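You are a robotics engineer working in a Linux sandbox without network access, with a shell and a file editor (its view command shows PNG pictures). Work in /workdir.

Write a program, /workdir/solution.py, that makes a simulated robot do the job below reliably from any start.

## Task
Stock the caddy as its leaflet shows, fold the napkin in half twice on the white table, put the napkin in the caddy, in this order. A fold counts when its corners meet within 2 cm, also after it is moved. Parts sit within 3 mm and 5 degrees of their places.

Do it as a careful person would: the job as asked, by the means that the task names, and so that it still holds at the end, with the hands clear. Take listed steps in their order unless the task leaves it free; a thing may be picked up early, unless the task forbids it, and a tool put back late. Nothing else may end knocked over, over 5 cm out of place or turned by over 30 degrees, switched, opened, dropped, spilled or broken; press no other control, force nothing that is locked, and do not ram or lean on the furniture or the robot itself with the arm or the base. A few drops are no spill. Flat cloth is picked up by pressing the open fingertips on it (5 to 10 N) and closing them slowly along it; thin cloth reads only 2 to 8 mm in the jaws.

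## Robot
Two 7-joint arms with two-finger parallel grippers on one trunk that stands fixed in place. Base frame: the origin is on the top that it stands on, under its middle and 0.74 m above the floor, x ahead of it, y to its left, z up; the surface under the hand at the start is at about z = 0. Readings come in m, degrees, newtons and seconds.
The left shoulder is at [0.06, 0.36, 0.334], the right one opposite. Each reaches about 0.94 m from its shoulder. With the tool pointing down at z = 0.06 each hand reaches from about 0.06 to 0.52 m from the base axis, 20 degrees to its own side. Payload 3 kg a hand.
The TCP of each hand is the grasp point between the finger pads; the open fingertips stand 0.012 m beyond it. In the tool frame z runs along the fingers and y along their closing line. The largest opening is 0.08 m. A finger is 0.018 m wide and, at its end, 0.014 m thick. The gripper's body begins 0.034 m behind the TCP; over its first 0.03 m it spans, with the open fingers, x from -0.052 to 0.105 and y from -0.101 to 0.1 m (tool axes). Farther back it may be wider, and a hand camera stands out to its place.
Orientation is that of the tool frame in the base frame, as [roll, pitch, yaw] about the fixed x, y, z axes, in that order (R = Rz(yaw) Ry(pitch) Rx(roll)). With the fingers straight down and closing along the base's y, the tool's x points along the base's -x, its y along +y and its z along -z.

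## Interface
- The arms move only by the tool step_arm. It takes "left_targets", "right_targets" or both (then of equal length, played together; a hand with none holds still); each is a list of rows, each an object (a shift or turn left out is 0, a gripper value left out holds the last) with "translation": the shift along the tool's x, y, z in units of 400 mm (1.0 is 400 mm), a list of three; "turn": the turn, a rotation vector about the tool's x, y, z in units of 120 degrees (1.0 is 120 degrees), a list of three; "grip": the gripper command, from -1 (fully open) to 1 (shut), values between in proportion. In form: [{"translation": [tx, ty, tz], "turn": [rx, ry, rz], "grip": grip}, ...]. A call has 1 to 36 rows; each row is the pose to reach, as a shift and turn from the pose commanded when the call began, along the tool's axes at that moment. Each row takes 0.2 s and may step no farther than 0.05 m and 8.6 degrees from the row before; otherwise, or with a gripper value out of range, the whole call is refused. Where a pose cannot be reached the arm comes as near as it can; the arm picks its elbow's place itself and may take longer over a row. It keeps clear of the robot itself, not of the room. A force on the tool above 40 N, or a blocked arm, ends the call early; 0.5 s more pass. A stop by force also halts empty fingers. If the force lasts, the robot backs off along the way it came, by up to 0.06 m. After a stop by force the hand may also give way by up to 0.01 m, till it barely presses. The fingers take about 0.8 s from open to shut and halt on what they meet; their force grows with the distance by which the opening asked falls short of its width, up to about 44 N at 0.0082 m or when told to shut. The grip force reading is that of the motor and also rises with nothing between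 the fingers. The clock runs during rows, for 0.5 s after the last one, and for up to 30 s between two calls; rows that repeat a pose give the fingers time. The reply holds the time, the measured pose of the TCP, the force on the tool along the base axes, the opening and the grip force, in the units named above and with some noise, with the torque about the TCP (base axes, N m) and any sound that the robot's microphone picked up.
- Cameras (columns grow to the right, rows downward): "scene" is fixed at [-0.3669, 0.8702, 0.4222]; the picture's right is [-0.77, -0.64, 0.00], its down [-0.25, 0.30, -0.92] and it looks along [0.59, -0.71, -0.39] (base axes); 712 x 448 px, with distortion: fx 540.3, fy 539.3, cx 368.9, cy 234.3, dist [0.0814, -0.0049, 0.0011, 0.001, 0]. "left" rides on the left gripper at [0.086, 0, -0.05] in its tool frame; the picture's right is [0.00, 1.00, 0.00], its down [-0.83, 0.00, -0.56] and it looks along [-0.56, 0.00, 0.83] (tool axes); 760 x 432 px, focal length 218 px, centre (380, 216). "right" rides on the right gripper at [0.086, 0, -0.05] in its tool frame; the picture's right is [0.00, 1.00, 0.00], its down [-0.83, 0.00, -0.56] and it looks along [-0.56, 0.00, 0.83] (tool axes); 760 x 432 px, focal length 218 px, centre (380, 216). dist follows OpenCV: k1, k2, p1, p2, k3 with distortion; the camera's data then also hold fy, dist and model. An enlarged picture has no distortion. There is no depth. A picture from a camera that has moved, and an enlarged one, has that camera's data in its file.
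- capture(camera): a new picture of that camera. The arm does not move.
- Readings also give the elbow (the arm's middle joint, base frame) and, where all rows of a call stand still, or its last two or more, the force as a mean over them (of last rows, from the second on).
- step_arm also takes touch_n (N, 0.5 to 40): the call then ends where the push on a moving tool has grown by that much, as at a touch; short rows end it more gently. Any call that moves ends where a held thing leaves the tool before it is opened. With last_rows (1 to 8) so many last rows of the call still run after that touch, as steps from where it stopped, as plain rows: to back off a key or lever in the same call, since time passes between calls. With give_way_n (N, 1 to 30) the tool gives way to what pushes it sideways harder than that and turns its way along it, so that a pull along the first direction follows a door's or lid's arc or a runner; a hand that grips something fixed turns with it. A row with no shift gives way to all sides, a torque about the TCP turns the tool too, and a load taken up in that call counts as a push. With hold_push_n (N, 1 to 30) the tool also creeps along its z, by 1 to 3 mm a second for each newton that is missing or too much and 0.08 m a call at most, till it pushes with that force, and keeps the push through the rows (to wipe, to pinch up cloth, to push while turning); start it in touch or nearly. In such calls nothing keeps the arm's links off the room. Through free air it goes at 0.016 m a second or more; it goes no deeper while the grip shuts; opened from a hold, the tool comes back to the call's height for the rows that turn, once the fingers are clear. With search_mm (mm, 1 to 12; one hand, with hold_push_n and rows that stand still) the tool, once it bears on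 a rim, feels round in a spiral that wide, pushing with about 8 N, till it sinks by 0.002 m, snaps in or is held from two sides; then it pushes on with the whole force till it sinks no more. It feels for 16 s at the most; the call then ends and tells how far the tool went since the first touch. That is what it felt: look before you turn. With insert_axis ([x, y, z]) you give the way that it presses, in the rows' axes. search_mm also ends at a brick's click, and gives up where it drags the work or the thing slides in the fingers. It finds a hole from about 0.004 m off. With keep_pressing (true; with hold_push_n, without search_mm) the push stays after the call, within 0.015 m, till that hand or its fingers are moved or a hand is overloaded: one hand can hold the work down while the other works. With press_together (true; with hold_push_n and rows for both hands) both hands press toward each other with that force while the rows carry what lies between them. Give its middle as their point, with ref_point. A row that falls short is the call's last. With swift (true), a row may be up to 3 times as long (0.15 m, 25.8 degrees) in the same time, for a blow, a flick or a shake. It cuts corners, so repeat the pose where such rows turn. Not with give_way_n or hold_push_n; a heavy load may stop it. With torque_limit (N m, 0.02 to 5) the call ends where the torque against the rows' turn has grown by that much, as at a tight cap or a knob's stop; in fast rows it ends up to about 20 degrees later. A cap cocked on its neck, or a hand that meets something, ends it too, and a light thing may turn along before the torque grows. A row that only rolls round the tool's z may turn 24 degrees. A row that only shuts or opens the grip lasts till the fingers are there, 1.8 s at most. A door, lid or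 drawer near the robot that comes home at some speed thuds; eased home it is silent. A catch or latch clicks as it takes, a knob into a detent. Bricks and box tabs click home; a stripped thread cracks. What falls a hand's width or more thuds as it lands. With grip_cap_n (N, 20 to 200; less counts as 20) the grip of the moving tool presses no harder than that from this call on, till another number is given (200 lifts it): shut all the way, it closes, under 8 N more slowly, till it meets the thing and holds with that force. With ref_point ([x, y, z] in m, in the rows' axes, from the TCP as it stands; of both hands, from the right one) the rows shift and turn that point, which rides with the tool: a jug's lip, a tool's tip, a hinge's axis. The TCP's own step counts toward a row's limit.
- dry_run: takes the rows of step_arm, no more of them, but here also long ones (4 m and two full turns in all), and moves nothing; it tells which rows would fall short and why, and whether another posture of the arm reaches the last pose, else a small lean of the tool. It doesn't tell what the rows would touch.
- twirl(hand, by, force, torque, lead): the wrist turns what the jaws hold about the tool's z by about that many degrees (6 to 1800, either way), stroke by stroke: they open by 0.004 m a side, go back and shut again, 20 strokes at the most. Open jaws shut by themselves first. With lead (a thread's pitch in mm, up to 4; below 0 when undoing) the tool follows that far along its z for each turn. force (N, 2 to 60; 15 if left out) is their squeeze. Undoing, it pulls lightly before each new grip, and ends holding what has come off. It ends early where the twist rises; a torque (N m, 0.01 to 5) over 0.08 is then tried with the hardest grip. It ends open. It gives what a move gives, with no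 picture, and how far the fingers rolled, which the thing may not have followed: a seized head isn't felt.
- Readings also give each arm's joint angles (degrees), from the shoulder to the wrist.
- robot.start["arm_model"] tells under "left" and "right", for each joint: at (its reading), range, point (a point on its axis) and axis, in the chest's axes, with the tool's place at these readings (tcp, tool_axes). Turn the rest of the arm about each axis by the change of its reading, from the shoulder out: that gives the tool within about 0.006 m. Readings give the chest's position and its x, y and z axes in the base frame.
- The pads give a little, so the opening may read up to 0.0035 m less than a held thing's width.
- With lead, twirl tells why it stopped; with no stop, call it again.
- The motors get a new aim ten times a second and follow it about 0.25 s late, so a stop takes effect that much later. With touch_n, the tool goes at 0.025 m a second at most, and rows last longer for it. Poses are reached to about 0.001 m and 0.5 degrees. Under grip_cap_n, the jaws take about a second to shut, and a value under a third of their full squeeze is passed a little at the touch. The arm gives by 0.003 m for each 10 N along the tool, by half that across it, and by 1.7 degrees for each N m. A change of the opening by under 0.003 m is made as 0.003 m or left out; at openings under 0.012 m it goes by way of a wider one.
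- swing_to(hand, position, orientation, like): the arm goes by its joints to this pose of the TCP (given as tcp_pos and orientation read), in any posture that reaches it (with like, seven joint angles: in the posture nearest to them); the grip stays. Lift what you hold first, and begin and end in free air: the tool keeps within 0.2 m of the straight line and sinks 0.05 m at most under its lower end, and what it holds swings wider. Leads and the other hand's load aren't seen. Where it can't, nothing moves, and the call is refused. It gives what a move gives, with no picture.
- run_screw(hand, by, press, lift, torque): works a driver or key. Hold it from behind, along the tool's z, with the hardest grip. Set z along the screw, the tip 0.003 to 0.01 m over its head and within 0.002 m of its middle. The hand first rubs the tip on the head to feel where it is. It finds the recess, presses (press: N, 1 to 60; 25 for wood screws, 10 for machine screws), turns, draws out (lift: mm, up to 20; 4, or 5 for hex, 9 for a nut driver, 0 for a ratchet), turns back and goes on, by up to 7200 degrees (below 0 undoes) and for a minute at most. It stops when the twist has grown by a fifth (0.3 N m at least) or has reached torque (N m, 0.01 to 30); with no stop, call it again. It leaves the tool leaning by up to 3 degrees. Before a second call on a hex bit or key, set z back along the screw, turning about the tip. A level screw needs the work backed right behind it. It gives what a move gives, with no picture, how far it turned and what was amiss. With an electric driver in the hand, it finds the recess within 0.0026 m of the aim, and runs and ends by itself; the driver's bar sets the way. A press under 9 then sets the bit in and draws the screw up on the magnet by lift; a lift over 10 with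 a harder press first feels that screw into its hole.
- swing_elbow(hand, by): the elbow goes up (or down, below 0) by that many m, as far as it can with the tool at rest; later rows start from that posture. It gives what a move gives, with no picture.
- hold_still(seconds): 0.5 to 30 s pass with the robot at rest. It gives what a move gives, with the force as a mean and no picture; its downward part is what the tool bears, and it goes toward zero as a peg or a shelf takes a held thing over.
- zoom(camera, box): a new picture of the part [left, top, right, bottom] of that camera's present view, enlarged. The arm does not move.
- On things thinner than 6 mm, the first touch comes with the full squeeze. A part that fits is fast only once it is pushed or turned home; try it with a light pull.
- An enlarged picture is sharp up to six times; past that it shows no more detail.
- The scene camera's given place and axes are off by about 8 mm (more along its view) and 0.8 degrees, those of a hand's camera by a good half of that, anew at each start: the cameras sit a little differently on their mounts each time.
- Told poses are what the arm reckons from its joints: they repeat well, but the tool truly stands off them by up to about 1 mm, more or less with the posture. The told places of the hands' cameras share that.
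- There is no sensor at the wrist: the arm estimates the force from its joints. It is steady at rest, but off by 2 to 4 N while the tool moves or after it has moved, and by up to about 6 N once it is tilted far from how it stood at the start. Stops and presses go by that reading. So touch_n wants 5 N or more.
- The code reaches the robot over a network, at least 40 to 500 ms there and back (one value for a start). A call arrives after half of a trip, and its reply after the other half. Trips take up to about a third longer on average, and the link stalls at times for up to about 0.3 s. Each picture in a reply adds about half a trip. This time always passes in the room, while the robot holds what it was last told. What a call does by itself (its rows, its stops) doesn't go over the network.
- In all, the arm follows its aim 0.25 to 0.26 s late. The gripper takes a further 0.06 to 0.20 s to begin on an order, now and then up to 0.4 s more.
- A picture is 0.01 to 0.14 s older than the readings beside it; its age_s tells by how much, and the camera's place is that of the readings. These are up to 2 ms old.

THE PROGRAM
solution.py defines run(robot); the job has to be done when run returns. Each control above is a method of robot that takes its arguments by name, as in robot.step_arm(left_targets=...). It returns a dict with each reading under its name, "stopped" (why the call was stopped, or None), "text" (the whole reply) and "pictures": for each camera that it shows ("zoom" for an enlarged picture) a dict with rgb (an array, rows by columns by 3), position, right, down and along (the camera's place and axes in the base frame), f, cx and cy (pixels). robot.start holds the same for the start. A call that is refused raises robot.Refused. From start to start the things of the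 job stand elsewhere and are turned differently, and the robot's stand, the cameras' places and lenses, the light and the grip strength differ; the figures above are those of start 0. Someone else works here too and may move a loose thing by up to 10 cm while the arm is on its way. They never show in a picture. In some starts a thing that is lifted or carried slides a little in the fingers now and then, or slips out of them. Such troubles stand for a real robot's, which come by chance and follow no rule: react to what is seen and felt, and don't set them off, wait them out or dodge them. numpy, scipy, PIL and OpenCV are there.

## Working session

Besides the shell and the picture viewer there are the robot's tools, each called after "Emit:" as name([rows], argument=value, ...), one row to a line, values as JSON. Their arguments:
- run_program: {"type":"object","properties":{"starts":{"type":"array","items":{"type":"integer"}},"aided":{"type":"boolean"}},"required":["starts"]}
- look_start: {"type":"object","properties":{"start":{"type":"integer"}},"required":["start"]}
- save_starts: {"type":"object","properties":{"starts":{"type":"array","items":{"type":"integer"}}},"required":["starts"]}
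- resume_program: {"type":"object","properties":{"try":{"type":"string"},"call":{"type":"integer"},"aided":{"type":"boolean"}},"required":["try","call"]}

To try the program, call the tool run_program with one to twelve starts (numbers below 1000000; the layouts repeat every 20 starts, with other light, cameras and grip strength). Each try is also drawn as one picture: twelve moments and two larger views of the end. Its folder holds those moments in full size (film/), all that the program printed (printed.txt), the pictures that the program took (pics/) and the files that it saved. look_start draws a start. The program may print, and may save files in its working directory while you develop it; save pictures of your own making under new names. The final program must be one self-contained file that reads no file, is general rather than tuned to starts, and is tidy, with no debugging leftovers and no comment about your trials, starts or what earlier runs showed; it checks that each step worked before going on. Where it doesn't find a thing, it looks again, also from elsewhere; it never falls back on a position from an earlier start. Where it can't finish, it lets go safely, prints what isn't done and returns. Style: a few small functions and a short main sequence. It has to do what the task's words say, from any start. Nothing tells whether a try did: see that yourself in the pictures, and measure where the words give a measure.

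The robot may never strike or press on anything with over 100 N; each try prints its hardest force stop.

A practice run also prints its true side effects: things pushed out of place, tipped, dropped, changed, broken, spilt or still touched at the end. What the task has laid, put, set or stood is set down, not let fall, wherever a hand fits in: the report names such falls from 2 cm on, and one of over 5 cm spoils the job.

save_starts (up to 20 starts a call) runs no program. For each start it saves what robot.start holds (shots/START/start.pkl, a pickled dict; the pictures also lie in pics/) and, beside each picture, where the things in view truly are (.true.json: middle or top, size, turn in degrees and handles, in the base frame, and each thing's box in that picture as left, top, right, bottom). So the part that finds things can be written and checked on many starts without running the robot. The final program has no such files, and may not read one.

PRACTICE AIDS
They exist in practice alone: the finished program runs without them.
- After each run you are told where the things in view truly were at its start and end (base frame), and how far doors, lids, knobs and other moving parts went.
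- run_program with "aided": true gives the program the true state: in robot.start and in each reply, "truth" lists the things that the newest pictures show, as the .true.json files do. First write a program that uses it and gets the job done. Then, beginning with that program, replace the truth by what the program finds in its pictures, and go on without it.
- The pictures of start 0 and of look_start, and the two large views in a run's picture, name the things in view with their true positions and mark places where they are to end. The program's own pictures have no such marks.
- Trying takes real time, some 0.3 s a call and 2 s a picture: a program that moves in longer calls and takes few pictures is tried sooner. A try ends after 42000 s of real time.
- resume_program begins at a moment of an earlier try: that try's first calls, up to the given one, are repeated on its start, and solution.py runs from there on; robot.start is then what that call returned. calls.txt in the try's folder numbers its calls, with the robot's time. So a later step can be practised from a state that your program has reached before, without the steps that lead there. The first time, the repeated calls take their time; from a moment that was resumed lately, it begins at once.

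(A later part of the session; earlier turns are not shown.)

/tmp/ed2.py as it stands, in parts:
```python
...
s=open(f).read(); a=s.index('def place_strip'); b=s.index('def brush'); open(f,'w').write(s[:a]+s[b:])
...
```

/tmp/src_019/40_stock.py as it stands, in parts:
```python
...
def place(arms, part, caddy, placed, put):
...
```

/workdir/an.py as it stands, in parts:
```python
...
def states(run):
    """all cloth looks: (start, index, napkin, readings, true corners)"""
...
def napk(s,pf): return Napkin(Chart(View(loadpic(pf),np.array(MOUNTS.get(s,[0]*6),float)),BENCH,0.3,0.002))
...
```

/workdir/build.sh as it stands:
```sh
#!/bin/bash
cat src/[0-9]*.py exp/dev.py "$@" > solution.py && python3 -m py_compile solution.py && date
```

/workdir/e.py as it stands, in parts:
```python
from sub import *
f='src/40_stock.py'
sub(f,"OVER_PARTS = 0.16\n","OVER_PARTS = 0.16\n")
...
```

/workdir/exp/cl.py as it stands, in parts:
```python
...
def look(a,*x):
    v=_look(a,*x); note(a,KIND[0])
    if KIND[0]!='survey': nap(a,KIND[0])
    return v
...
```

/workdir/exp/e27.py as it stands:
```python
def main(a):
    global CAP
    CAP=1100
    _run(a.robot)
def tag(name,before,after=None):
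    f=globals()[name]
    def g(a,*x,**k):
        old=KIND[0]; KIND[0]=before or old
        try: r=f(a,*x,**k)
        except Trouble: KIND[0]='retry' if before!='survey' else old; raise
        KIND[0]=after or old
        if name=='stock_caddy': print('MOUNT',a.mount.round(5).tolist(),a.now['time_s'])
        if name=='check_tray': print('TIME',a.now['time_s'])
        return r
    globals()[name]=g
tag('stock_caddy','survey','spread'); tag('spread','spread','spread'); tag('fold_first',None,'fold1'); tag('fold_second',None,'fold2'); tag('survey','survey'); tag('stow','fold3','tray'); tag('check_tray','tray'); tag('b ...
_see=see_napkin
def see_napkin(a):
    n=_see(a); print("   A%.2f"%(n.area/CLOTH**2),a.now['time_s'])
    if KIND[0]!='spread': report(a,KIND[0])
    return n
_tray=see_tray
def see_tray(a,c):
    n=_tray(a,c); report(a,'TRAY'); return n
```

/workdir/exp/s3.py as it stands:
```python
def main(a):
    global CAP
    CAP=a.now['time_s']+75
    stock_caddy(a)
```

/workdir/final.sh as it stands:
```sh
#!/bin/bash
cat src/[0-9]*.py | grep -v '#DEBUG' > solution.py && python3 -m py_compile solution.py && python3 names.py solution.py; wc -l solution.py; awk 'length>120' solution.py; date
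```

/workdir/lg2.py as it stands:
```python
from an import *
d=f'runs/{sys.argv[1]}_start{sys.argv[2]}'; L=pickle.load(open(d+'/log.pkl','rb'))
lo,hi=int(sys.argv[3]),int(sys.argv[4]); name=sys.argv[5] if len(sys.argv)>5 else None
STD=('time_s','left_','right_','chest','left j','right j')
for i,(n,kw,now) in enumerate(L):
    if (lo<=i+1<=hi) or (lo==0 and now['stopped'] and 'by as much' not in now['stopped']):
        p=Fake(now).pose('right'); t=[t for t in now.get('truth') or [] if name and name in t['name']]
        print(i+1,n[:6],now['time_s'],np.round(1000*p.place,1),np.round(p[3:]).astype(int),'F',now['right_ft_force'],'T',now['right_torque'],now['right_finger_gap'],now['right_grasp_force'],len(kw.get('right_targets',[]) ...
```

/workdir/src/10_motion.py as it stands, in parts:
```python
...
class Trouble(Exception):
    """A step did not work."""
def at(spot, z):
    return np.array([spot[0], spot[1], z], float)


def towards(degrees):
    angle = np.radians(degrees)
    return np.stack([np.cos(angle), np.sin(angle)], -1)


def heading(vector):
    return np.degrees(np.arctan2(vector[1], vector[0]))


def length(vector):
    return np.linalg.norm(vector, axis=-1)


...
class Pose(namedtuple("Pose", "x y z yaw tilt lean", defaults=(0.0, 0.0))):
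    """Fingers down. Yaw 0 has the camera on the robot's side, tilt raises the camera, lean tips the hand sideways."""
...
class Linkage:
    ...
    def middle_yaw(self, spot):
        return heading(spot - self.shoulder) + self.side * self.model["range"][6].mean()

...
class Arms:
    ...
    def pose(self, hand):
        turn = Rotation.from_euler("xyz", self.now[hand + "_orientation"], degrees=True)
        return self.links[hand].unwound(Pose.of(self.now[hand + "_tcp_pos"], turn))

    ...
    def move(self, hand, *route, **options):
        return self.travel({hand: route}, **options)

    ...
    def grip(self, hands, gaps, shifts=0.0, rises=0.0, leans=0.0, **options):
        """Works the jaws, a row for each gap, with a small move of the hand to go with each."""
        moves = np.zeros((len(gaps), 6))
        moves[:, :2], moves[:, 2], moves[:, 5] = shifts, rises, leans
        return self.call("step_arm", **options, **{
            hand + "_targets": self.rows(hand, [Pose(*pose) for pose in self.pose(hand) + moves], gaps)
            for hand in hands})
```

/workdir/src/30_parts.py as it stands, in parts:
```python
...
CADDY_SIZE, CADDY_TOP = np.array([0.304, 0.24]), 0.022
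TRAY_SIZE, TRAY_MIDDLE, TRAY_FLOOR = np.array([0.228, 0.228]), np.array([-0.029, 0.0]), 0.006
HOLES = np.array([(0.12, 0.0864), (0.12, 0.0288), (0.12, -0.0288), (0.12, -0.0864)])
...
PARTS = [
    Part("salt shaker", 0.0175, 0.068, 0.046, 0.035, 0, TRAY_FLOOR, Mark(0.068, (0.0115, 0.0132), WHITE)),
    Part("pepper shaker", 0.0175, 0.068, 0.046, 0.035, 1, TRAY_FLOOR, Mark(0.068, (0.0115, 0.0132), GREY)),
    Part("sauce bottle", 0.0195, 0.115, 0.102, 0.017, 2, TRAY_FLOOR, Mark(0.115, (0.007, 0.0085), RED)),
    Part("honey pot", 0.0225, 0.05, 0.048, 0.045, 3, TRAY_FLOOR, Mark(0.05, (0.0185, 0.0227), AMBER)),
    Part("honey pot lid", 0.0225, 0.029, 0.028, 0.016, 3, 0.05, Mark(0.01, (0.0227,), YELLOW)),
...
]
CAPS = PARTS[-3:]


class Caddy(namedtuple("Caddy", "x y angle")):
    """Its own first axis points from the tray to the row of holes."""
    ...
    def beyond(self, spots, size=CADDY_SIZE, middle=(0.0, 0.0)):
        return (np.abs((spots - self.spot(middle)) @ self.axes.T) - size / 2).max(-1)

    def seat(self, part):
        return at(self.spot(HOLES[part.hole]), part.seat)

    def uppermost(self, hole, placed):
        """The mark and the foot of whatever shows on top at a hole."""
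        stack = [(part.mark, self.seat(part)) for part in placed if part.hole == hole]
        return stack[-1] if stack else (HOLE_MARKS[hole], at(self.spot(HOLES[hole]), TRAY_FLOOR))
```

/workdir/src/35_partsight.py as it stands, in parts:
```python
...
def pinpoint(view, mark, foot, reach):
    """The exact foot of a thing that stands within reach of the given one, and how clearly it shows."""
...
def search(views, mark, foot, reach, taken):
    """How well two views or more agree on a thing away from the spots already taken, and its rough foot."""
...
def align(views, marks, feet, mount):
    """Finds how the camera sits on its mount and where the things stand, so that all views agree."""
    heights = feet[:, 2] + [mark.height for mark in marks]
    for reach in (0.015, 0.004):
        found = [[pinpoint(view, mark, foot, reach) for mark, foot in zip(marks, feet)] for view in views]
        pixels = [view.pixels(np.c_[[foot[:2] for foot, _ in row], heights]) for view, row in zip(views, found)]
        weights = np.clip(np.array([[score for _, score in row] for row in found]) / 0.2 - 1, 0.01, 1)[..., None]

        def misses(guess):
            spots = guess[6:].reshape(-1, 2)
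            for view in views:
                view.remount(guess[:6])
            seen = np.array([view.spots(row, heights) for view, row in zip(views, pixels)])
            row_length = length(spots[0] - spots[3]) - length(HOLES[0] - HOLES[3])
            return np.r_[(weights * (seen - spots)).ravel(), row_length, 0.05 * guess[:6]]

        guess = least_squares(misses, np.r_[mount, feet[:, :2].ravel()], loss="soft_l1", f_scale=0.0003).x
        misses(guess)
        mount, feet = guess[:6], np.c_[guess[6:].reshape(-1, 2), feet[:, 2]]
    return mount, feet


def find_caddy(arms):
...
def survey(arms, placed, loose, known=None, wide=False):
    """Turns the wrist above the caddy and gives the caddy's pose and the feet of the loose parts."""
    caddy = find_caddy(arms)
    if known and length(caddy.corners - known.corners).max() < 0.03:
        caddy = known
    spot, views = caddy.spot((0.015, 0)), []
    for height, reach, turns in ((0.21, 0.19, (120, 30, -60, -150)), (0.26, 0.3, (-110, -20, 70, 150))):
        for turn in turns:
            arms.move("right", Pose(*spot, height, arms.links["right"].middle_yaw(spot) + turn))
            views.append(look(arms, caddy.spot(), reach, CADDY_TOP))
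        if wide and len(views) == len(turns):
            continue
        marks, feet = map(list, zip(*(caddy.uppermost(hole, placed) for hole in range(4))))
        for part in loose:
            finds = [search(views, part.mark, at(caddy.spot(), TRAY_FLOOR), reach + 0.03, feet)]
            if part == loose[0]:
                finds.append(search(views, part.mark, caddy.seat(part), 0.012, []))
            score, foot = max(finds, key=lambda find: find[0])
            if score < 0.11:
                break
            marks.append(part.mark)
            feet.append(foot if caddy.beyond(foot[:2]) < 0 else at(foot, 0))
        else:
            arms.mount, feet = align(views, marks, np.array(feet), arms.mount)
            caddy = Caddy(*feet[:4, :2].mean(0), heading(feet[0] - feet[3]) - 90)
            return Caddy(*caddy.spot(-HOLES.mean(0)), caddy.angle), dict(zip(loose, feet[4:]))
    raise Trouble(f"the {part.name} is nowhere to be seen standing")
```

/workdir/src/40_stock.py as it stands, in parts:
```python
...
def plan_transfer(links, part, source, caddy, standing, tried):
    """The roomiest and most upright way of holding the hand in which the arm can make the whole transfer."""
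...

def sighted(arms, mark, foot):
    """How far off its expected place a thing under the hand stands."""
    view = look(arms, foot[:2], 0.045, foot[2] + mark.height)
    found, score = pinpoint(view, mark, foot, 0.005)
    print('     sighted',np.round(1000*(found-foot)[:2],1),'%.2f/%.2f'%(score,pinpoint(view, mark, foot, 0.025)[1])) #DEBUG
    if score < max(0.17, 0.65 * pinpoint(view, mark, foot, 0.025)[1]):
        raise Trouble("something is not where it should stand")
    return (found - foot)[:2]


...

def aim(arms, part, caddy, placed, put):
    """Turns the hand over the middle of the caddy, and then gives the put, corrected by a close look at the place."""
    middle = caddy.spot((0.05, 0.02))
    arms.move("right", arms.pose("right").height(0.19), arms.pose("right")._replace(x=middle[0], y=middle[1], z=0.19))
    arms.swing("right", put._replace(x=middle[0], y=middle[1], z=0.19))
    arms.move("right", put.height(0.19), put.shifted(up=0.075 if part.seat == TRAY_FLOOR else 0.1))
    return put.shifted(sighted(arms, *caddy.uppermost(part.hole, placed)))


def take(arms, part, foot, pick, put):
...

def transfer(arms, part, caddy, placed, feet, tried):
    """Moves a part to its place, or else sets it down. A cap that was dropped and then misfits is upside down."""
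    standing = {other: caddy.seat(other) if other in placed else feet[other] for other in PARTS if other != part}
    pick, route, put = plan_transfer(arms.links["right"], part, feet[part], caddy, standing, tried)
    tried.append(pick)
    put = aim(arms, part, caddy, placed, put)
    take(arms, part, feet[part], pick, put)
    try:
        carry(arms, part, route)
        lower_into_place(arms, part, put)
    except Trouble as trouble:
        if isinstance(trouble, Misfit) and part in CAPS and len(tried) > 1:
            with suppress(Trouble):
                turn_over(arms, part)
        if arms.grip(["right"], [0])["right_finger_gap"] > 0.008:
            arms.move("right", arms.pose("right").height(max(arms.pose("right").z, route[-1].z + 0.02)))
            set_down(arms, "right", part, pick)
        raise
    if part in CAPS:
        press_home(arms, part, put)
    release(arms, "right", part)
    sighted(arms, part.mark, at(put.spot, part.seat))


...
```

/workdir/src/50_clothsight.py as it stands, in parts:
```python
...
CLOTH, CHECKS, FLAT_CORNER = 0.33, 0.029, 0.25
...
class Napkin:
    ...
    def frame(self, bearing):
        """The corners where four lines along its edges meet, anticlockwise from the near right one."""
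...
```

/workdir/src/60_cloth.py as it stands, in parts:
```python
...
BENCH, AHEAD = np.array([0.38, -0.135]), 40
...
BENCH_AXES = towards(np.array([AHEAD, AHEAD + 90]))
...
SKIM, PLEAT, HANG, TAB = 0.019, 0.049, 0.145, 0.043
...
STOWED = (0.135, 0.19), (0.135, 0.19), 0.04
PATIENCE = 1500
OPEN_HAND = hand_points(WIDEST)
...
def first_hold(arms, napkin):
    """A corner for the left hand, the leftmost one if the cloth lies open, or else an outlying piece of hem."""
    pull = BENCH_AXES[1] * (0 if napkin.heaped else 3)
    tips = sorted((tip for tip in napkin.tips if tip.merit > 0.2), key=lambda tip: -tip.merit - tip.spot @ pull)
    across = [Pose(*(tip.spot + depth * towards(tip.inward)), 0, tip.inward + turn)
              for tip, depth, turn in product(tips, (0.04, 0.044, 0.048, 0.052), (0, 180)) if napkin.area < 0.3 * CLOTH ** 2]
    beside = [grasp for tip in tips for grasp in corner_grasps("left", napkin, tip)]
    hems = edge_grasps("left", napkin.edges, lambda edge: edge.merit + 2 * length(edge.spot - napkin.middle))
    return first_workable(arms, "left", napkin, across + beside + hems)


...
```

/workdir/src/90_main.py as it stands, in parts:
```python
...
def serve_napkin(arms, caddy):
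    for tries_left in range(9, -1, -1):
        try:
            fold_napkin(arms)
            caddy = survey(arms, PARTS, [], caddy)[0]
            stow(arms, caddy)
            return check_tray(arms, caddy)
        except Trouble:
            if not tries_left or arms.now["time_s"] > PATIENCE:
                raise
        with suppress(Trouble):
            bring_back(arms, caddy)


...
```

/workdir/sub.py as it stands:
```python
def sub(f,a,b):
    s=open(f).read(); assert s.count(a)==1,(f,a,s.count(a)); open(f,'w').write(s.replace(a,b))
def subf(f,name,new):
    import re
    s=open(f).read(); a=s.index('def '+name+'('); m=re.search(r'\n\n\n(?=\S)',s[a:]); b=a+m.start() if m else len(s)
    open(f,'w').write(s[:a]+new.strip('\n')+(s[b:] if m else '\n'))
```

```bash
cd /workdir && python3 - <<'EOF'
from sub import *
f='src/35_partsight.py'
subf(f,'survey','''def find_parts(views, caddy, loose, reach):
    """The rough feet of the loose parts, or None. The first one is left out if it has landed in its place."""
    found = {}
    for part in sorted(loose, key=lambda part: part == loose[0] and part in CAPS):
        taken = [*map(caddy.seat, PARTS), *found.values()]
        score, foot = search(views, part.mark, at(caddy.spot(), TRAY_FLOOR), reach + 0.03, taken)
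        if part == loose[0] and search(views, part.mark, caddy.seat(part), 0.006, [])[0] > max(score, FAINTEST):
            continue
        if score < FAINTEST:
            return None
        found[part] = foot if caddy.beyond(foot[:2]) < 0 else at(foot, 0)
    return found


def survey(arms, loose, known=None, wide=False):
    """Turns the wrist above the caddy and gives the caddy's pose and the feet of the parts not yet in place."""
    caddy = find_caddy(arms)
    if known and length(caddy.corners - known.corners).max() < 0.03:
        caddy = known
    spot, views = caddy.spot((0.015, 0)), []
    for height, reach, turns in ((0.21, 0.19, (120, 30, -60, -150)), (0.26, 0.3, (-110, -20, 70, 150))):
        for turn in turns:
            arms.move("right", Pose(*spot, height, arms.links["right"].middle_yaw(spot) + turn))
            views.append(look(arms, caddy.spot(), reach, CADDY_TOP))
        found = None if wide and len(views) == len(turns) else find_parts(views, caddy, loose, reach)
        if found is not None:
            sights = [caddy.uppermost(hole, found) for hole in range(4)] + [(part.mark, found[part]) for part in found]
            arms.mount, feet = align(views, *zip(*sights), arms.mount)
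            caddy = Caddy(*feet[:4, :2].mean(0), heading(feet[0] - feet[3]) - 90)
            return Caddy(*caddy.spot(-HOLES.mean(0)), caddy.angle), dict(zip(found, feet[4:]))
    raise Trouble("a part is nowhere to be seen standing")
''')
sub(f,'''    heights = feet[:, 2] + [mark.height for mark in marks]
''','''    feet = np.array(feet)
    heights = feet[:, 2] + [mark.height for mark in marks]
''')
f='src/30_parts.py'
sub(f,'''    def uppermost(self, hole, placed):
        """The mark and the foot of whatever shows on top at a hole."""
        stack = [(part.mark, self.seat(part)) for part in placed if part.hole == hole]''','''    def uppermost(self, hole, loose):
        """The mark and the foot of whatever shows on top at a hole."""
        stack = [(part.mark, self.seat(part)) for part in PARTS if part.hole == hole and part not in loose]''')
sub(f,'CAPS = PARTS[-3:]\n','CAPS, FAINTEST = PARTS[-3:], 0.11\n')
f='src/40_stock.py'
subf(f,'sighted','''def sighted(arms, mark, foot):
    """How far off its expected place a thing under the hand stands. The farther, the more it must outdo all nearby."""
    view = look(arms, foot[:2], 0.045, foot[2] + mark.height)
    (found, score), (_, rival) = (pinpoint(view, mark, foot, reach) for reach in (0.005, 0.025))
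    print('     sighted',np.round(1000*(found-foot)[:2],1),'%.2f/%.2f'%(score,rival)) #DEBUG
    if score < max(0.17, rival * np.interp(length(found - foot), (0.002, 0.004), (0.55, 0.9))):
        raise Trouble("something is not where it should stand")
    return (found - foot)[:2]
''')
sub(f,'def aim(arms, part, caddy, placed, put):','def aim(arms, part, caddy, loose, put):')
sub(f,'caddy.uppermost(part.hole, placed)','caddy.uppermost(part.hole, loose)')
sub(f,'''def transfer(arms, part, caddy, placed, feet, tried):
    """Moves a part to its place, or else sets it down. A cap that was dropped and then misfits is upside down."""
    standing = {other: caddy.seat(other) if other in placed else feet[other] for other in PARTS if other != part}
    pick, route, put = plan_transfer(arms.links["right"], part, feet[part], caddy, standing, tried)
    tried.append(pick)
    put = aim(arms, part, caddy, placed, put)
    take(arms, part, feet[part], pick, put)''','''def transfer(arms, part, caddy, loose, tried):
    """Moves a part to its place, or else sets it down. A cap that was dropped and then misfits is upside down."""
    standing = {other: loose.get(other, caddy.seat(other)) for other in PARTS}
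    foot = standing.pop(part)
    pick, route, put = plan_transfer(arms.links["right"], part, foot, caddy, standing, tried)
    tried.append(pick)
    put = aim(arms, part, caddy, loose, put)
    take(arms, part, foot, pick, put)''')
subf(f,'stock_caddy','''def take_nearest_twin(part, caddy, loose):
    """Of two parts that look alike, the one nearer to the place goes there."""
    if part in loose:
        twin = min((other for other in loose if other.mark == part.mark),
                   key=lambda other: length(loose[other] - caddy.seat(part)))
        loose[part], loose[twin] = loose[twin], loose[part]


def stock_caddy(arms):
    caddy, loose = survey(arms, PARTS)
    for count, part in enumerate(PARTS):
        tried = []
        for tries_left in range(5, -1, -1):
            print(part.name,arms.now['time_s']) #DEBUG
            take_nearest_twin(part, caddy, loose)
            try:
                transfer(arms, part, caddy, loose, tried)
                break
            except Trouble:
                arms.grip(["right"], [part.grip_width + 0.012])
                arms.move("right", arms.pose("right").height(0.2))
                if not tries_left:
                    raise
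                caddy, loose = survey(arms, PARTS[count:], caddy, wide=tries_left % 2 == 0)
        loose.pop(part, None)
    return caddy
''')
sub('src/90_main.py','survey(arms, PARTS, [], caddy)[0]','survey(arms, [], caddy)[0]')
EOF
./final.sh; ./build.sh exp/mounts.py exp/cl.py exp/s3.py; grep -n "survey\|uppermost" exp/e27.py exp/dev.py exp/cl.py | cut -c1-120
```

```text
1354 solution.py
              for tip, depth, turn in product(tips, (0.04, 0.044, 0.048, 0.052), (0, 180)) if napkin.area < 0.3 * CLOTH ** 2]
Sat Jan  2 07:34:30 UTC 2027
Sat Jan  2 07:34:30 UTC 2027
exp/e27.py:10:        except Trouble: KIND[0]='retry' if before!='survey' else old; raise
exp/e27.py:16:tag('stock_caddy','survey','spread'); tag('spread','spread','spread'); tag('fold_first',None,'fold1'); tag
exp/cl.py:13:KIND=['survey']
exp/cl.py:16:    if KIND[0]!='survey': nap(a,KIND[0])
```

Emit:
resume_program(try="109_start89", call=24, aided=true)

```text
start 89: the program ran to its end; ended at 120 s after 47 calls; force stops 0; side effects: none; picture: runs/111_start89/film.png
truly, at the start (base frame, m): white salt shaker middle [0.402, -0.447, 0.04], turned 90.0 degrees; black pepper shaker middle [0.402, -0.52, 0.04], turned 90.0 degrees; hot sauce bottle middle [0.402, -0.593, 0.064], turned -90.0 degrees; honey pot middle [0.328, -0.56, 0.031], turned 90.0 degrees; honey pot lid middle [0.328, -0.48, 0.021], turned 90.0 degrees; steel shaker cap middle [0.254, -0.447, 0.014], turned 90.0 degrees; steel shaker cap middle [0.254, -0.52, 0.014], turned 90.0 degrees; black sauce cap middle [0.254, -0.593, 0.015], turned 90.0 degrees; napkin middle [0.411, -0.239, 0.024], its own corners [[0.364, -0.354, 0.004], [0.411, -0.261, 0.001], [0.502, -0.132, 0.001], [0.342,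 -0.228, 0.006]], 22% lying open; white table top [0.365, -0.085, 0.0], turned -90.0 degrees; caddy top [0.328, -0.52, 0.006], turned -90.0 degrees; wooden table caddy middle [0.357, -0.52, 0.011], turned -90.0 degrees; leaflet middle [0.626, 0.28, 0.133], turned -89.0 degrees
truly, at the end (base frame, m): white salt shaker middle [0.477, -0.433, 0.04], turned 86.0 degrees; black pepper shaker middle [0.402, -0.52, 0.04], turned 90.0 degrees; hot sauce bottle middle [0.402, -0.593, 0.064], turned -90.0 degrees; honey pot middle [0.328, -0.56, 0.031], turned 90.0 degrees; honey pot lid middle [0.328, -0.48, 0.021], turned 90.0 degrees; steel shaker cap middle [0.254, -0.447, 0.014], turned 90.0 degrees; steel shaker cap middle [0.254, -0.52, 0.014], turned 90.0 degrees; black sauce cap middle [0.254, -0.593, 0.015], turned 90.0 degrees; napkin middle [0.411, -0.239, 0.024], its own corners [[0.364, -0.354, 0.004], [0.411, -0.261, 0.001], [0.502, -0.132, 0.001], [0.342, -0.228, 0.006]], 22% lying open; white table top [0.365, -0.085, 0.0], turned -90.0 degrees; caddy top [0.328, -0.52, 0.006], turned -90.0 degrees; wooden table caddy middle [0.357, -0.52, 0.011], turned -90.0 degrees; blue shorts middle [0.334, 0.352, 0.04], its own corners (two of the hem, then the upper outer ends) [[0.391, 0.168, 0.034], [0.407, 0.186, 0.042], [0.487, 0.3, 0.033], [0.487, 0.289, 0.042]], the middle of its top edge [0.495, 0.48, 0.048], 33% lying open; folded beige shorts middle [0.346, 0.325, 0.024], turned -89.0 degrees; folded grey shorts middle [0.338, 0.322, 0.008], turned -91.0 degrees; leaflet middle [0.626, 0.28, 0.133], turned -89.0 degrees
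```

```bash
cd /workdir && grep -v '^\.$' runs/111_start89/printed.txt | cut -c1-250 | head -20
```

```text
     search 0.21     search 0.07     search 0.33     search 0.24     search 0.44     search 0.38     search 0.40     search 0.36     search 0.36salt shaker 59.4
     sighted [0.7 0.5] 0.29/0.29
     sighted [0.6 1. ] 0.40/0.40
TROUBLE a move ended early: stopped in row 4 (right hand): the held thing left the tool; the commanded pose is now the measured one
     search 0.14     search 0.25     search 0.37     search 0.20     search 0.55     search 0.48     search 0.60     search 0.59     search 0.57salt shaker 102.5
     sighted [0.8 0.2] 0.47/0.47
     sighted [0.7 0.2] 0.46/0.46
EXC RuntimeError('cap') [('run', 1403), ('main', 1465), ('stock_caddy', 711), ('transfer', 677), ('take', 605), ('grip', 234), ('_dbg', 1383)]
real 86.90613412857056 07:36:13
                                                                                                                                                                                                                                                          
```

```bash
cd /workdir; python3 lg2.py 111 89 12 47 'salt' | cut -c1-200
```

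```text
12 swing_ 68.7 [ 406.8 -499.2  190.2] [-10   0   0] F [1.0, 1.8, 0.8] T [-0.2, 0.23, 0.07] 0.0472 0.1 0  [([0.477, -0.433, 0.04], 0)]
13 step_a 70.4 [ 476.7 -432.7  126.1] [-10   0   0] F [0.0, 1.2, -0.1] T [-0.09, -0.11, 0.01] 0.0472 0.0 5  [([0.477, -0.433, 0.04], 0)]
14 zoom 70.4 [ 476.7 -432.7  126.1] [-10   0   0] F [0.0, 1.2, -0.1] T [-0.09, -0.11, 0.01] 0.0472 0.0 0  [([0.477, -0.433, 0.04], 0)]
15 step_a 71.9 [ 476.3 -434.2  130. ] [-10   0   0] F [0.1, 2.0, 0.5] T [-0.03, 0.19, 0.12] 0.0499 0.1 3  [([0.477, -0.433, 0.04], 0)]
16 zoom 71.9 [ 476.3 -434.2  130. ] [-10   0   0] F [0.1, 2.0, 0.5] T [-0.03, 0.19, 0.12] 0.0499 0.1 0  [([0.477, -0.433, 0.04], 0)]
17 step_a 73.1 [ 477.2 -431.4   96.6] [-10   0   0] F [-0.2, 1.9, 0.8] T [-0.16, -0.04, -0.01] 0.0499 0.0 1  [([0.477, -0.433, 0.04], 0)]
18 step_a 74.0 [ 477.2 -433.3   96.4] [-10   0   0] F [0.9, 2.4, 0.5] T [-0.3, 0.11, 0.03] 0.0499 0.1 1  [([0.477, -0.433, 0.04], 0)]
19 step_a 74.8 [ 476.6 -432.1   95.4] [-10   0   0] F [-0.2, 2.3, -0.2] T [-0.24, -0.06, 0.0] 0.0499 0.1 1  [([0.477, -0.433, 0.04], 0)]
20 step_a 77.3 [ 477.6 -431.7   51.9] [-10   0   0] F [-0.4, 1.2, 1.3] T [-0.03, 0.06, 0.08] 0.0499 0.0 9  [([0.477, -0.433, 0.04], 0)]
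21 step_a 78.1 [ 476.5 -432.4   52.3] [-10   0   0] F [0.8, 1.1, 0.8] T [-0.03, 0.15, 0.06] 0.0499 0.0 1  [([0.477, -0.433, 0.04], 0)]
22 step_a 79.1 [ 477.7 -432.3   52. ] [-10   0   0] F [-0.1, 1.9, 1.9] T [-0.1, 0.0, 0.04] 0.0499 0.1 1  [([0.477, -0.433, 0.04], 0)]
23 step_a 80.8 [ 477.7 -432.7   52.2] [-10   0   0] F [-0.7, 1.5, 1.5] T [-0.07, -0.1, -0.02] 0.0347 27.0 1  [([0.477, -0.432, 0.04], 0)]
24 step_a 82.1 [ 476.7 -432.9   99.7] [-10   0   0] F [0.1, 0.9, 0.3] T [-0.1, -0.02, -0.01] 0.0179 0.0 4 4row 4 (the held thing left the tool; the comma [([0.477, -0.433, 0.04], 0)]
25 step_a 83.0 [ 476.9 -432.8   99.5] [-10   0   0] F [0.0, 0.9, 0.3] T [-0.12, -0.02, 0.0] 0.0 21.3 1  [([0.477, -0.433, 0.04], 0)]
26 step_a 84.2 [ 476.8 -432.8   99.4] [-10   0   0] F [0.0, 1.0, 0.2] T [-0.11, -0.02, 0.0] 0.0476 0.0 1  [([0.477, -0.433, 0.04], 0)]
27 step_a 85.4 [ 476.  -433.1  200.1] [-10   0   0] F [0.8, 1.3, 0.7] T [-0.07, 0.01, 0.12] 0.0476 0.0 3  [([0.477, -0.433, 0.04], 0)]
28 step_a 87.2 [ 460.9 -420.1  300.5] [ 0 30  0] F [1.4, -0.1, -0.3] T [0.0, 0.19, -0.01] 0.0476 0.0 5  [([0.477, -0.433, 0.04], 0)]
29 captur 87.2 [ 460.9 -420.1  300.5] [ 0 30  0] F [1.4, -0.1, -0.3] T [0.0, 0.19, -0.01] 0.0476 0.0 0  [([0.477, -0.433, 0.04], 0)]
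30 step_a 92.0 [ 371.3 -519.1  209.6] [138   0   0] F [0.1, 1.0, 1.8] T [-0.01, 0.18, 0.08] 0.0476 0.0 19  [([0.477, -0.433, 0.04], 0)]
31 zoom 92.0 [ 371.3 -519.1  209.6] [138   0   0] F [0.1, 1.0, 1.8] T [-0.01, 0.18, 0.08] 0.0476 0.0 0  [([0.477, -0.433, 0.04], 0)]
32 step_a 95.4 [ 371.5 -518.8  210.5] [48  0  0] F [0.2, 0.6, 0.5] T [-0.02, 0.07, -0.01] 0.0476 0.1 13  [([0.477, -0.433, 0.04], 0)]
33 zoom 95.4 [ 371.5 -518.8  210.5] [48  0  0] F [0.2, 0.6, 0.5] T [-0.02, 0.07, -0.01] 0.0476 0.1 0  [([0.477, -0.433, 0.04], 0)]
34 step_a 99.0 [ 371.2 -518.7  210.4] [-42   0   0] F [0.1, 0.3, -0.9] T [0.06, -0.12, -0.04] 0.0476 0.1 13  [([0.477, -0.433, 0.04], 0)]
35 zoom 99.0 [ 371.2 -518.7  210.4] [-42   0   0] F [0.1, 0.3, -0.9] T [0.06, -0.12, -0.04] 0.0476 0.1 0  [([0.477, -0.433, 0.04], 0)]
36 step_a 102.5 [ 372.1 -518.9  209.8] [-132   -1    0] F [0.5, 0.9, -1.3] T [-0.04, 0.11, -0.03] 0.0476 0.1 13  [([0.477, -0.433, 0.04], 0)]
37 zoom 102.5 [ 372.1 -518.9  209.8] [-132   -1    0] F [0.5, 0.9, -1.3] T [-0.04, 0.11, -0.03] 0.0476 0.1 0  [([0.477, -0.433, 0.04], 0)]
38 step_a 108.7 [ 406.9 -498.2  189.6] [-132   -1    0] F [-1.3, 1.8, 0.7] T [-0.16, -0.08, 0.17] 0.0476 0.1 2  [([0.477, -0.433, 0.04], 0)]
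39 swing_ 111.3 [ 407.1 -499.3  190. ] [-50   0   0] F [0.5, 1.1, 0.2] T [-0.11, 0.12, -0.08] 0.0476 0.1 0  [([0.477, -0.433, 0.04], 0)]
40 step_a 112.9 [ 476.6 -433.1  126.9] [-50   0   0] F [0.5, 1.7, 1.8] T [-0.15, 0.12, 0.14] 0.0476 0.1 5  [([0.477, -0.433, 0.04], 0)]
41 zoom 112.9 [ 476.6 -433.1  126.9] [-50   0   0] F [0.5, 1.7, 1.8] T [-0.15, 0.12, 0.14] 0.0476 0.1 0  [([0.477, -0.433, 0.04], 0)]
42 step_a 114.6 [ 477.3 -433.   130. ] [-50   0   0] F [0.1, 1.1, 0.8] T [-0.07, -0.05, 0.17] 0.0476 0.2 3  [([0.477, -0.433, 0.04], 0)]
43 zoom 114.6 [ 477.3 -433.   130. ] [-50   0   0] F [0.1, 1.1, 0.8] T [-0.07, -0.05, 0.17] 0.0476 0.2 0  [([0.477, -0.433, 0.04], 0)]
44 step_a 115.6 [ 478.8 -432.8   96.1] [-50   0   0] F [0.7, 0.2, 1.1] T [0.05, 0.02, 0.12] 0.0476 0.0 1  [([0.477, -0.433, 0.04], 0)]
45 step_a 116.5 [ 477.5 -433.7   95.6] [-50   0   0] F [-0.3, 0.6, -0.4] T [-0.04, 0.07, 0.15] 0.0476 0.1 1  [([0.477, -0.433, 0.04], 0)]
46 step_a 117.3 [ 477.7 -432.4   95.7] [-50   0   0] F [1.1, 0.4, -0.3] T [-0.02, 0.04, -0.02] 0.0476 0.1 1  [([0.477, -0.433, 0.04], 0)]
47 step_a 119.8 [ 478.2 -433.    52.5] [-50   0   0] F [0.4, 1.1, 1.3] T [-0.06, 0.13, 0.03] 0.0476 0.0 9  [([0.477, -0.433, 0.04], 0)]
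```

```bash
cd /workdir && python3 - <<'EOF'
from sub import *
sub('src/35_partsight.py','caddy.seat(part), 0.006, [])','caddy.seat(part), 0.012, [])')
sub('src/60_cloth.py','''    across = [Pose(*(tip.spot + depth * towards(tip.inward)), 0, tip.inward + turn)
              for tip, depth, turn in product(tips, (0.04, 0.044, 0.048, 0.052), (0, 180)) if napkin.area < 0.3 * CLOTH ** 2]''','''    depths = (0.04, 0.044, 0.048, 0.052) if napkin.area < 0.3 * CLOTH ** 2 else ()
    across = [Pose(*(tip.spot + depth * towards(tip.inward)), 0, tip.inward + turn)
              for tip, depth, turn in product(tips, depths, (0, 180))]''')
EOF
./build.sh exp/mounts.py exp/cl.py exp/e27.py
cat > u13.py <<'EOF'
from an import *
# ply offsets: corners in stacking order (Bl,Tl,Tr,Br) relative to Bl; u = outward over the brushed end, v = outward over the long open side
def order(d,S,st):
    M=[m for m in pickle.load(open(d+'/meta.pkl','rb')) if m[1]!='survey']
    seq=[(k,c,j,pf) for s,j,k,pf,now,c in S if s==st and c is not None]
    for i,(k,c,j,pf) in enumerate(seq):
        if k=='fold2' and seq[i-1][0]=='fold1':
            h=max(n for n in range(i) if seq[n][0]=='hang1'); flat=seq[h-1][1]; strip=seq[i-1][1]
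            a=(flat[:,:2]-BENCH)@BENCH_AXES.T; far=a[:,0]>a[:,0].mean(); left=a[:,1]>a[:,1].mean()
            idx=[np.flatnonzero((far==f)&(left==l))[0] for f,l in((1,1),(0,1),(0,0),(1,0))]
            yield idx,flat,seq[h+1:i+6],seq[h+1:]
if __name__=='__main__':
  for run in sys.argv[1].split(','):
    S=states(run)
    for st in sorted({s[0] for s in S}):
        d=f'runs/{run}_start{st}'
        for idx,flat,seq,_ in order(d,S,st):
            out=f'{st} {idx[0]} '
            for k,c,j,pf in seq:
                if k not in('fold1','fold2','fold3','tray'): 
                    if k in('spread','fetch'): break
                    continue
                q=c[idx]
                try: F=napk(st,pf).frame(AHEAD) if k!='tray' else None
                except Trouble: F=None
                if k=='fold1':
                    u=towards(heading(q[0]-q[3])); v=towards(heading(u)-90)
                    if j==seq[0][2]: continue
                    f=lambda a,b:'(%3.0f %3.0f)'%tuple(1000*(a-b)[:2]@np.array([u,v]).T)
                    out+='T-B left'+f(q[1],q[0])+' right'+f(q[2],q[3])+' z'+str(np.round(1000*q[:,2]).astype(int))
                    lastu=u
                elif k=='fold2':
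                    out+=' | '+' '.join(f(q[n],q[0]) for n in(1,2,3))+' z'+str(np.round(1000*q[:,2]).astype(int))+' max %.0f'%(1000*cdist(q,q).max())
                elif k=='tray':
                    u=np.array([0,1.]); v=np.array([1.,0])
                    out+=' | tray '+' '.join(f(q[n],q[0]) for n in(1,2,3))+' z'+str(np.round(1000*q[:,2]).astype(int))+' max %.0f'%(1000*cdist(q,q).max()); break
            print(out)
EOF
python3 u13.py 109,108
```

```text
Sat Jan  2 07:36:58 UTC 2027
79 0 T-B left( -5  -1) right(-10  -1) z[1 1 1 2] | ( -6   0) ( -8   5) ( -4   2) z[ 2  1 12  6] max 14 | tray ( -4   1) (-11   5) ( -5  -4) z[ 8  7 17 14] max 15
80 0 T-B left( -6  -1) right(-14  -1) z[1 1 1 2] | ( -5  -2) ( -0  -4) ( -6   1) z[ 1  1 10 15] max 15 | tray ( -3   1) ( -9  -4) (-10  -2) z[ 8  7 22 22] max 17
82 2 T-B left(-13  -3) right(-13  -5) z[1 1 3 1] | (-12  -2) (-10  -1) ( -9   4) z[2 1 3 2] max 12 | tray (-10   1) (-18  -3) (-12  -6) z[9 7 9 9] max 18
83 0 T-B left( -5  -3) right( -4  -4) z[1 1 1 1] | ( -4  -3) ( -4  -4) ( -2  -5) z[ 2  1 14 15] max 14 | tray ( -2  -1) ( -8  -4) ( -4  -7) z[ 8  7 18 20] max 14
84 2 T-B left( -7   0) right( -8  -3) z[7 4 1 1] | ( -7   0) (-11   4) (-10   1) z[ 4  2 15 15] max 16 | tray ( -3   1) (-12   1) (-10  -6) z[13 11 22 23] max 16
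86 2 T-B left( -6  -3) right( -4  -2) z[2 1 1 1] | ( -6  -4) (-15  -1) ( -6   0) z[ 2  1 17 11] max 21 | tray ( -4  -1) (-14  -7) ( -5 -11) z[ 9  7 18 15] max 18
88 2 T-B left( -6  -1) right( -4  -6) z[6 4 1 2] | ( -6  -1) (-14  -0) ( -6   2) z[ 6  3 18  5] max 19 | tray ( -4   1) (-12  -5) ( -5  -6) z[12 10 21 11] max 16
```

```bash
cd /workdir && python3 - <<'EOF'
from an import *
S=states('108')
print([k for s,j,k,pf,now,c in S if s==70])
S=states('109')
print([k for s,j,k,pf,now,c in S if s==84])
EOF
diff <(sed -n '/^def fold_second/,/^def take_closed/p' src_bak_ctx19/60_cloth.py) <(sed -n '/^def fold_second/,/^def take_closed/p' src/60_cloth.py); grep -E 'pinched|down|swept|brushed' runs/109_start8[468]/printed.txt | cut -c1-170
```

```text
['spread', 'spread', 'spread', 'spread', 'spread', 'hang1', 'fold1', 'fold1b', 'st1', 'st1', 'st1', 'fold2', 'st2', 'st2', 'st2', 'fold3', 'fold3', 'fold3', 'pinch3', 'st3', 'st3', 'st3', 'tray', 'fetch', 'fetch', 'fetch', 'spread', 'spread', 'spread', 'spread', 'spread', 'spread', 'spread', 'spread', 'spread', 'spread', 'hang1', 'fold1', 'fold1b', 'st1', 'st1', 'st1', 'spread', 'spread', 'spread']
['spread', 'spread', 'spread', 'spread', 'spread', 'spread', 'hang1', 'fold1', 'fold1', 'fold2', 'fold3', 'pinch3', 'tray']
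3,4c3,5
<     left, along = towards(crosswise(corners)), towards(heading(corners[1] - corners[0]))
<     near = Pose(*(corners[0] + 0.022 * along + (TAB - 0.0285) * left), 0, crosswise(corners) - 90, 0, 2)
---
>     bearing = crosswise(corners)
>     left, along = towards(bearing), towards(heading(corners[1] - corners[0]))
>     near = Pose(*(corners[0] + 0.022 * along + (TAB - 0.0285) * left), 0, bearing - 90, 0, 2)
12,20c13,14
<     arc = towards(np.arange(30, 181, 25)) * (-0.5, 1) + (0.5, 0)
<     arms.travel({hand: [arms.pose(hand)._replace(z=0.025 + 0.005 * share + 0.1 * rise, lean=0)
<                         .shifted(share * (run - 2 * TAB * left)).leaning(crosswise(corners), 16 * min(1, 1.2 * share))
<                         for share, rise in arc] for hand, run in runs.items()}, speed=0.12)
<     check_hold(arms, SIDE)
<     cz(arms,'down') #DEBUG
<     arms.grip(SIDE, [0.04])
<     arms.travel({hand: [arms.pose(hand).shifted(0.06 * left, 0.006)] for hand in SIDE}, speed=0.1)
<     cz(arms,'swept') #DEBUG
---
>     turn_end_over(arms, {hand: run + (0.002 - 2 * TAB) * left + 0.004 * along for hand, run in runs.items()}, bearing)
>     ends = {hand: grasps[hand].shifted(run) for hand, run in runs.items()}
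22,24c16,18
<         brush(arms, {hand: grasps[hand].shifted(run - 0.115 * left, -0.0005) for hand, run in runs.items()}, 0.135 * left)
<     arms.travel({hand: [grasps[hand].shifted(run).height(0.07), grasps[hand].shifted(0.9 * run).height(0.15)]
<                  for hand, run in runs.items()}, gap=WIDEST)
---
>         brush(arms, {hand: end.shifted(-0.115 * left, -0.0005) for hand, end in ends.items()}, 0.135 * left)
>     arms.travel({hand: [end.height(0.06), end.shifted(-0.1 * left).height(0.15)] for hand, end in ends.items()},
>                 gap=WIDEST)
runs/109_start84/printed.txt:   pinched [[97,-172],[87,-172],[79,128],[79,122]] [ 1 14  7  5] 0.031
runs/109_start84/printed.txt:   down [[84,75],[73,78],[78,128],[79,122]] [15 27  7  5] 0.043
runs/109_start84/printed.txt:   swept [[84,112],[75,112],[78,129],[79,122]] [19 17  6  4] 0.02
runs/109_start84/printed.txt:   brushed [[84,117],[80,119],[78,129],[79,122]] [16 15  4  2] 0.016
runs/109_start84/printed.txt:   brushed [[83,118],[80,119],[78,129],[79,122]] [15 15  4  2] 0.015
runs/109_start86/printed.txt:   pinched [[99,-171],[99,-172],[80,127],[77,121]] [2 6 2 1] 0.022
runs/109_start86/printed.txt:   down [[84,76],[83,76],[80,127],[77,121]] [16 20  2  1] 0.036
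runs/109_start86/printed.txt:   swept [[82,107],[81,121],[80,127],[77,121]] [19 12  2  1] 0.019
runs/109_start86/printed.txt:   brushed [[81,112],[81,121],[80,127],[77,121]] [17 11  2  1] 0.017
runs/109_start86/printed.txt:   brushed [[81,112],[81,121],[80,127],[77,121]] [17 11  2  1] 0.017
runs/109_start88/printed.txt:   pinched [[91,-179],[84,-176],[76,124],[76,118]] [ 1 20  6  4] 0.022
runs/109_start88/printed.txt:   down [[77,74],[67,82],[76,124],[76,118]] [14 31  7  4] 0.037
runs/109_start88/printed.txt:   swept [[77,103],[73,116],[76,124],[76,118]] [21  7  6  4] 0.027
runs/109_start88/printed.txt:   brushed [[78,111],[79,119],[76,125],[76,119]] [18  5  6  3] 0.019
runs/109_start88/printed.txt:   brushed [[78,111],[79,119],[76,125],[76,119]] [18  5  6  3] 0.019
```

```bash
cd /workdir && cat > u13.py <<'EOF'
from an import *
# ply offsets (Tl,Tr,Br relative to Bl); u = outward over the brushed end, v = outward over the long open side
T={'fold2':[],'tray':[]}
for run in sys.argv[1].split(','):
    S=states(run)
    for st in sorted({s[0] for s in S}):
        seq=[(k,c) for s,j,k,pf,now,c in S if s==st and c is not None]; idx=None
        for i,(k,c) in enumerate(seq):
            if k=='hang1':
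                a=(seq[i-1][1][:,:2]-BENCH)@BENCH_AXES.T; far=a[:,0]>a[:,0].mean(); left=a[:,1]>a[:,1].mean()
                idx=[np.flatnonzero((far==f)&(left==l))[0] for f,l in((1,1),(0,1),(0,0),(1,0))]; out=None
            if idx is None: continue
            q=c[idx]; f=lambda a,b:'(%3.0f %3.0f)'%tuple(1000*(a-b)[:2]@np.array([u,v]).T)
            if k=='fold2' and seq[i-1][0]!='fold2':
                p=seq[i-1][1][idx]; u=towards(heading(p[0]-p[3])); v=towards(heading(u)-90)
                if u@BENCH_AXES[1]<0: idx=None; continue
                out=f'{st} {idx[0]} T-B'+f(p[1],p[0])+f(p[2],p[3])
            if out and (k=='tray' or k=='fold2' and seq[i-1][0]!='fold2'):
                if k=='tray': u=np.array([0,1.]); v=np.array([1.,0])
                out+=f' |{k[:4]} '+''.join(f(q[n],q[0]) for n in(1,2,3))+' z'+str(np.round(1000*(q[:,2]-0.006*(k=='tray'))).astype(int))+' max %.0f'%(1000*cdist(q,q).max())
                r=np.c_[(q-q[0])[:,:2]@np.array([u,v]).T,q[:,2]]
                if run=='108': r[2:,:2]+=(0.002,0.004)
                T[k].append(r)
                if k=='tray': print(out); out=None
for k,R in T.items():
    R=1000*np.array(R); print(k,len(R),'mean',R.mean(0)[1:,:2].round(1).tolist())
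    for du in(0,3,5,7,9):
        print('  du',du,*['dv%d: %.1f/%.1f/%.1f'%(dv,np.mean(m:=[cdist(x,x).max() for x in R+np.array([[0,0,0],[0,0,0],[du,dv,0],[du,dv,0]])]),np.std(m),max(m)) for dv in(-2,0,2,4)])
EOF
python3 u13.py 109,108
```

```text
79 0 T-B( -5  -1)(-10  -1) |fold ( -6   0)( -8   5)( -4   2) z[ 2  1 12  6] max 14 |tray ( -4   1)(-11   5)( -5  -4) z[ 2  1 11  8] max 15
80 0 T-B( -6  -1)(-14  -1) |fold ( -5  -2)( -0  -4)( -6   1) z[ 1  1 10 15] max 15 |tray ( -3   1)( -9  -4)(-10  -2) z[ 2  1 16 16] max 17
82 2 T-B(-13  -3)(-13  -5) |fold (-12  -2)(-10  -1)( -9   4) z[2 1 3 2] max 12 |tray (-10   1)(-18  -3)(-12  -6) z[3 1 3 3] max 18
83 0 T-B( -5  -3)( -4  -4) |fold ( -4  -3)( -4  -4)( -2  -5) z[ 2  1 14 15] max 14 |tray ( -2  -1)( -8  -4)( -4  -7) z[ 2  1 12 14] max 14
84 2 T-B( -7   0)( -8  -3) |fold ( -7   0)(-11   4)(-10   1) z[ 4  2 15 15] max 16 |tray ( -3   1)(-12   1)(-10  -6) z[ 7  5 16 17] max 16
86 2 T-B( -6  -3)( -4  -2) |fold ( -6  -4)(-15  -1)( -6   0) z[ 2  1 17 11] max 21 |tray ( -4  -1)(-14  -7)( -5 -11) z[ 3  1 12  9] max 18
88 2 T-B( -6  -1)( -4  -6) |fold ( -6  -1)(-14  -0)( -6   2) z[ 6  3 18  5] max 19 |tray ( -4   1)(-12  -5)( -5  -6) z[ 6  4 15  5] max 16
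67 2 T-B( -8  -3)( -4  -4) |fold ( -3  -7)( -9  -9)(  1 -14) z[ 3  1 14  3] max 17 |tray ( -2  -5)( -9  -8)(  0 -13) z[ 3  2 10  3] max 14
68 2 T-B( -6  -3)( -8  -6) |fold ( -6  -2)( -7  -0)( -1  -0) z[ 4  2 15  4] max 13 |tray ( -2  -2)( -7  -4)( -1 -10) z[ 5  3 14  7] max 12
69 2 T-B(-18 -19)( -8  -3) |fold (-18 -19)( -3  -6)(  4  -4) z[ 1  1 16  3] max 26 |tray ( -2  -5)( -6  -4)(  2  -6) z[ 1  1 14  6] max 15
70 2 T-B( -9  -3)(-11  -1) |fold ( -9  -3)(-10  -7)( -3 -10) z[ 2  1 14  4] max 17 |tray ( -5  -2)(-10 -13)( -4 -18) z[ 3  1 11  5] max 19
72 2 T-B( -8  -5)( -2  -8) |fold ( -5  -6)( -1 -12)( -1 -13) z[ 3  1 13 11] max 16 |tray (  0  -2)( -7 -11)( -7 -17) z[ 3  2 11 11] max 20
73 0 T-B( -4  -1)( -8  -6) |fold ( -1  -4)(-11  -9)(  3  -6) z[ 6  2 22  9] max 23 |tray (  1  -2)(-13  -6)(  2  -9) z[ 7  3 22  9] max 24
74 2 T-B( -5   1)( -4  -5) |fold ( -5   1)( -6  -1)( -2   2) z[ 5  4 11 12] max 9 |tray ( -1   0)( -9   0)( -1  -1) z[ 7  5 10 11] max 9
76 2 T-B(-12 -21)( -2  -5) |fold (-11 -20)( -6  -5)(  1  -2) z[ 1  2 13 10] max 23 |tray (-14 -16)(-15  -4)( -2  -4) z[ 1  2 13  9] max 21
fold2 15 mean [[-7.0, -4.8], [-6.7, -1.2], [-1.7, -0.6]]
  du 0 dv-2: 17.1/5.1/29.2 dv0: 17.3/5.3/30.4 dv2: 17.8/5.6/31.7 dv4: 18.4/5.9/33.0
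  du 3 dv-2: 17.0/5.5/31.6 dv0: 17.2/5.8/32.8 dv2: 17.7/6.1/34.0 dv4: 18.3/6.3/35.2
  du 5 dv-2: 17.3/5.8/33.3 dv0: 17.5/6.1/34.4 dv2: 18.0/6.4/35.5 dv4: 18.6/6.6/36.8
  du 7 dv-2: 18.0/6.1/35.1 dv0: 18.2/6.4/36.1 dv2: 18.6/6.7/37.2 dv4: 19.3/6.8/38.3
  du 9 dv-2: 18.9/6.4/36.8 dv0: 19.1/6.6/37.8 dv2: 19.5/6.9/38.8 dv4: 20.2/7.1/40.0
tray 15 mean [[-3.7, -2.1], [-9.6, -2.3], [-3.1, -5.9]]
  du 0 dv-2: 16.1/3.6/22.6 dv0: 15.8/3.5/22.5 dv2: 15.8/3.6/23.9 dv4: 16.0/3.8/25.4
  du 3 dv-2: 15.3/3.6/23.1 dv0: 14.9/3.6/24.4 dv2: 14.7/3.8/25.7 dv4: 14.9/4.2/27.2
  du 5 dv-2: 15.2/3.7/24.6 dv0: 14.7/3.7/25.8 dv2: 14.6/4.0/27.1 dv4: 14.6/4.3/28.5
  du 7 dv-2: 15.6/3.7/26.2 dv0: 14.9/4.0/27.3 dv2: 14.7/4.3/28.5 dv4: 14.7/4.6/29.8
  du 9 dv-2: 16.4/3.8/27.8 dv0: 15.6/4.2/28.9 dv2: 15.3/4.5/30.0 dv4: 15.2/4.8/31.3
```

```bash
cd /workdir && python3 - <<'EOF'
from sub import *
sub('src/60_cloth.py','run + (0.002 - 2 * TAB) * left + 0.004 * along','run + (0.006 - 2 * TAB) * left + 0.005 * along')
sub('src/60_cloth.py','PATIENCE = 1500','PATIENCE = 2400')
sub('exp/e27.py','CAP=1100','CAP=1400')
EOF
./final.sh; ./build.sh exp/mounts.py exp/cl.py exp/e27.py; grep -h TROUBLE runs/10[89]_*/printed.txt | cut -c1-70 | sort | uniq -c | sort -rn; cp -r src src_bak_r112
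```

```text
1355 solution.py
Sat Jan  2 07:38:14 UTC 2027
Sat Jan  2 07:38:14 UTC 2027
     66 TROUBLE the napkin cannot be handled where it lies
     14 TROUBLE the napkin is not in sight
     10 TROUBLE the napkin is not between the fingers
      9 TROUBLE something is not where it should stand
      6 TROUBLE a move ended early: out of reach
      5 TROUBLE swing_to was refused: it found no way there; nothing moved
      1 TROUBLE the salt shaker slid in the fingers
      1 TROUBLE the salt shaker is not between the fingers
      1 TROUBLE the right arm cannot make a move safely
      1 TROUBLE the napkin would not lie open
      1 TROUBLE the napkin does not lie straight
      1 TROUBLE a move ended early: stopped in row 8 (right hand): the held th
      1 TROUBLE a move ended early: stopped in row 4 (right hand): the held th
      1 TROUBLE a move ended early: stopped in row 13 (right hand): the held t
      1 TROUBLE a move ended early: stopped in row 12 (right hand): the force 
```

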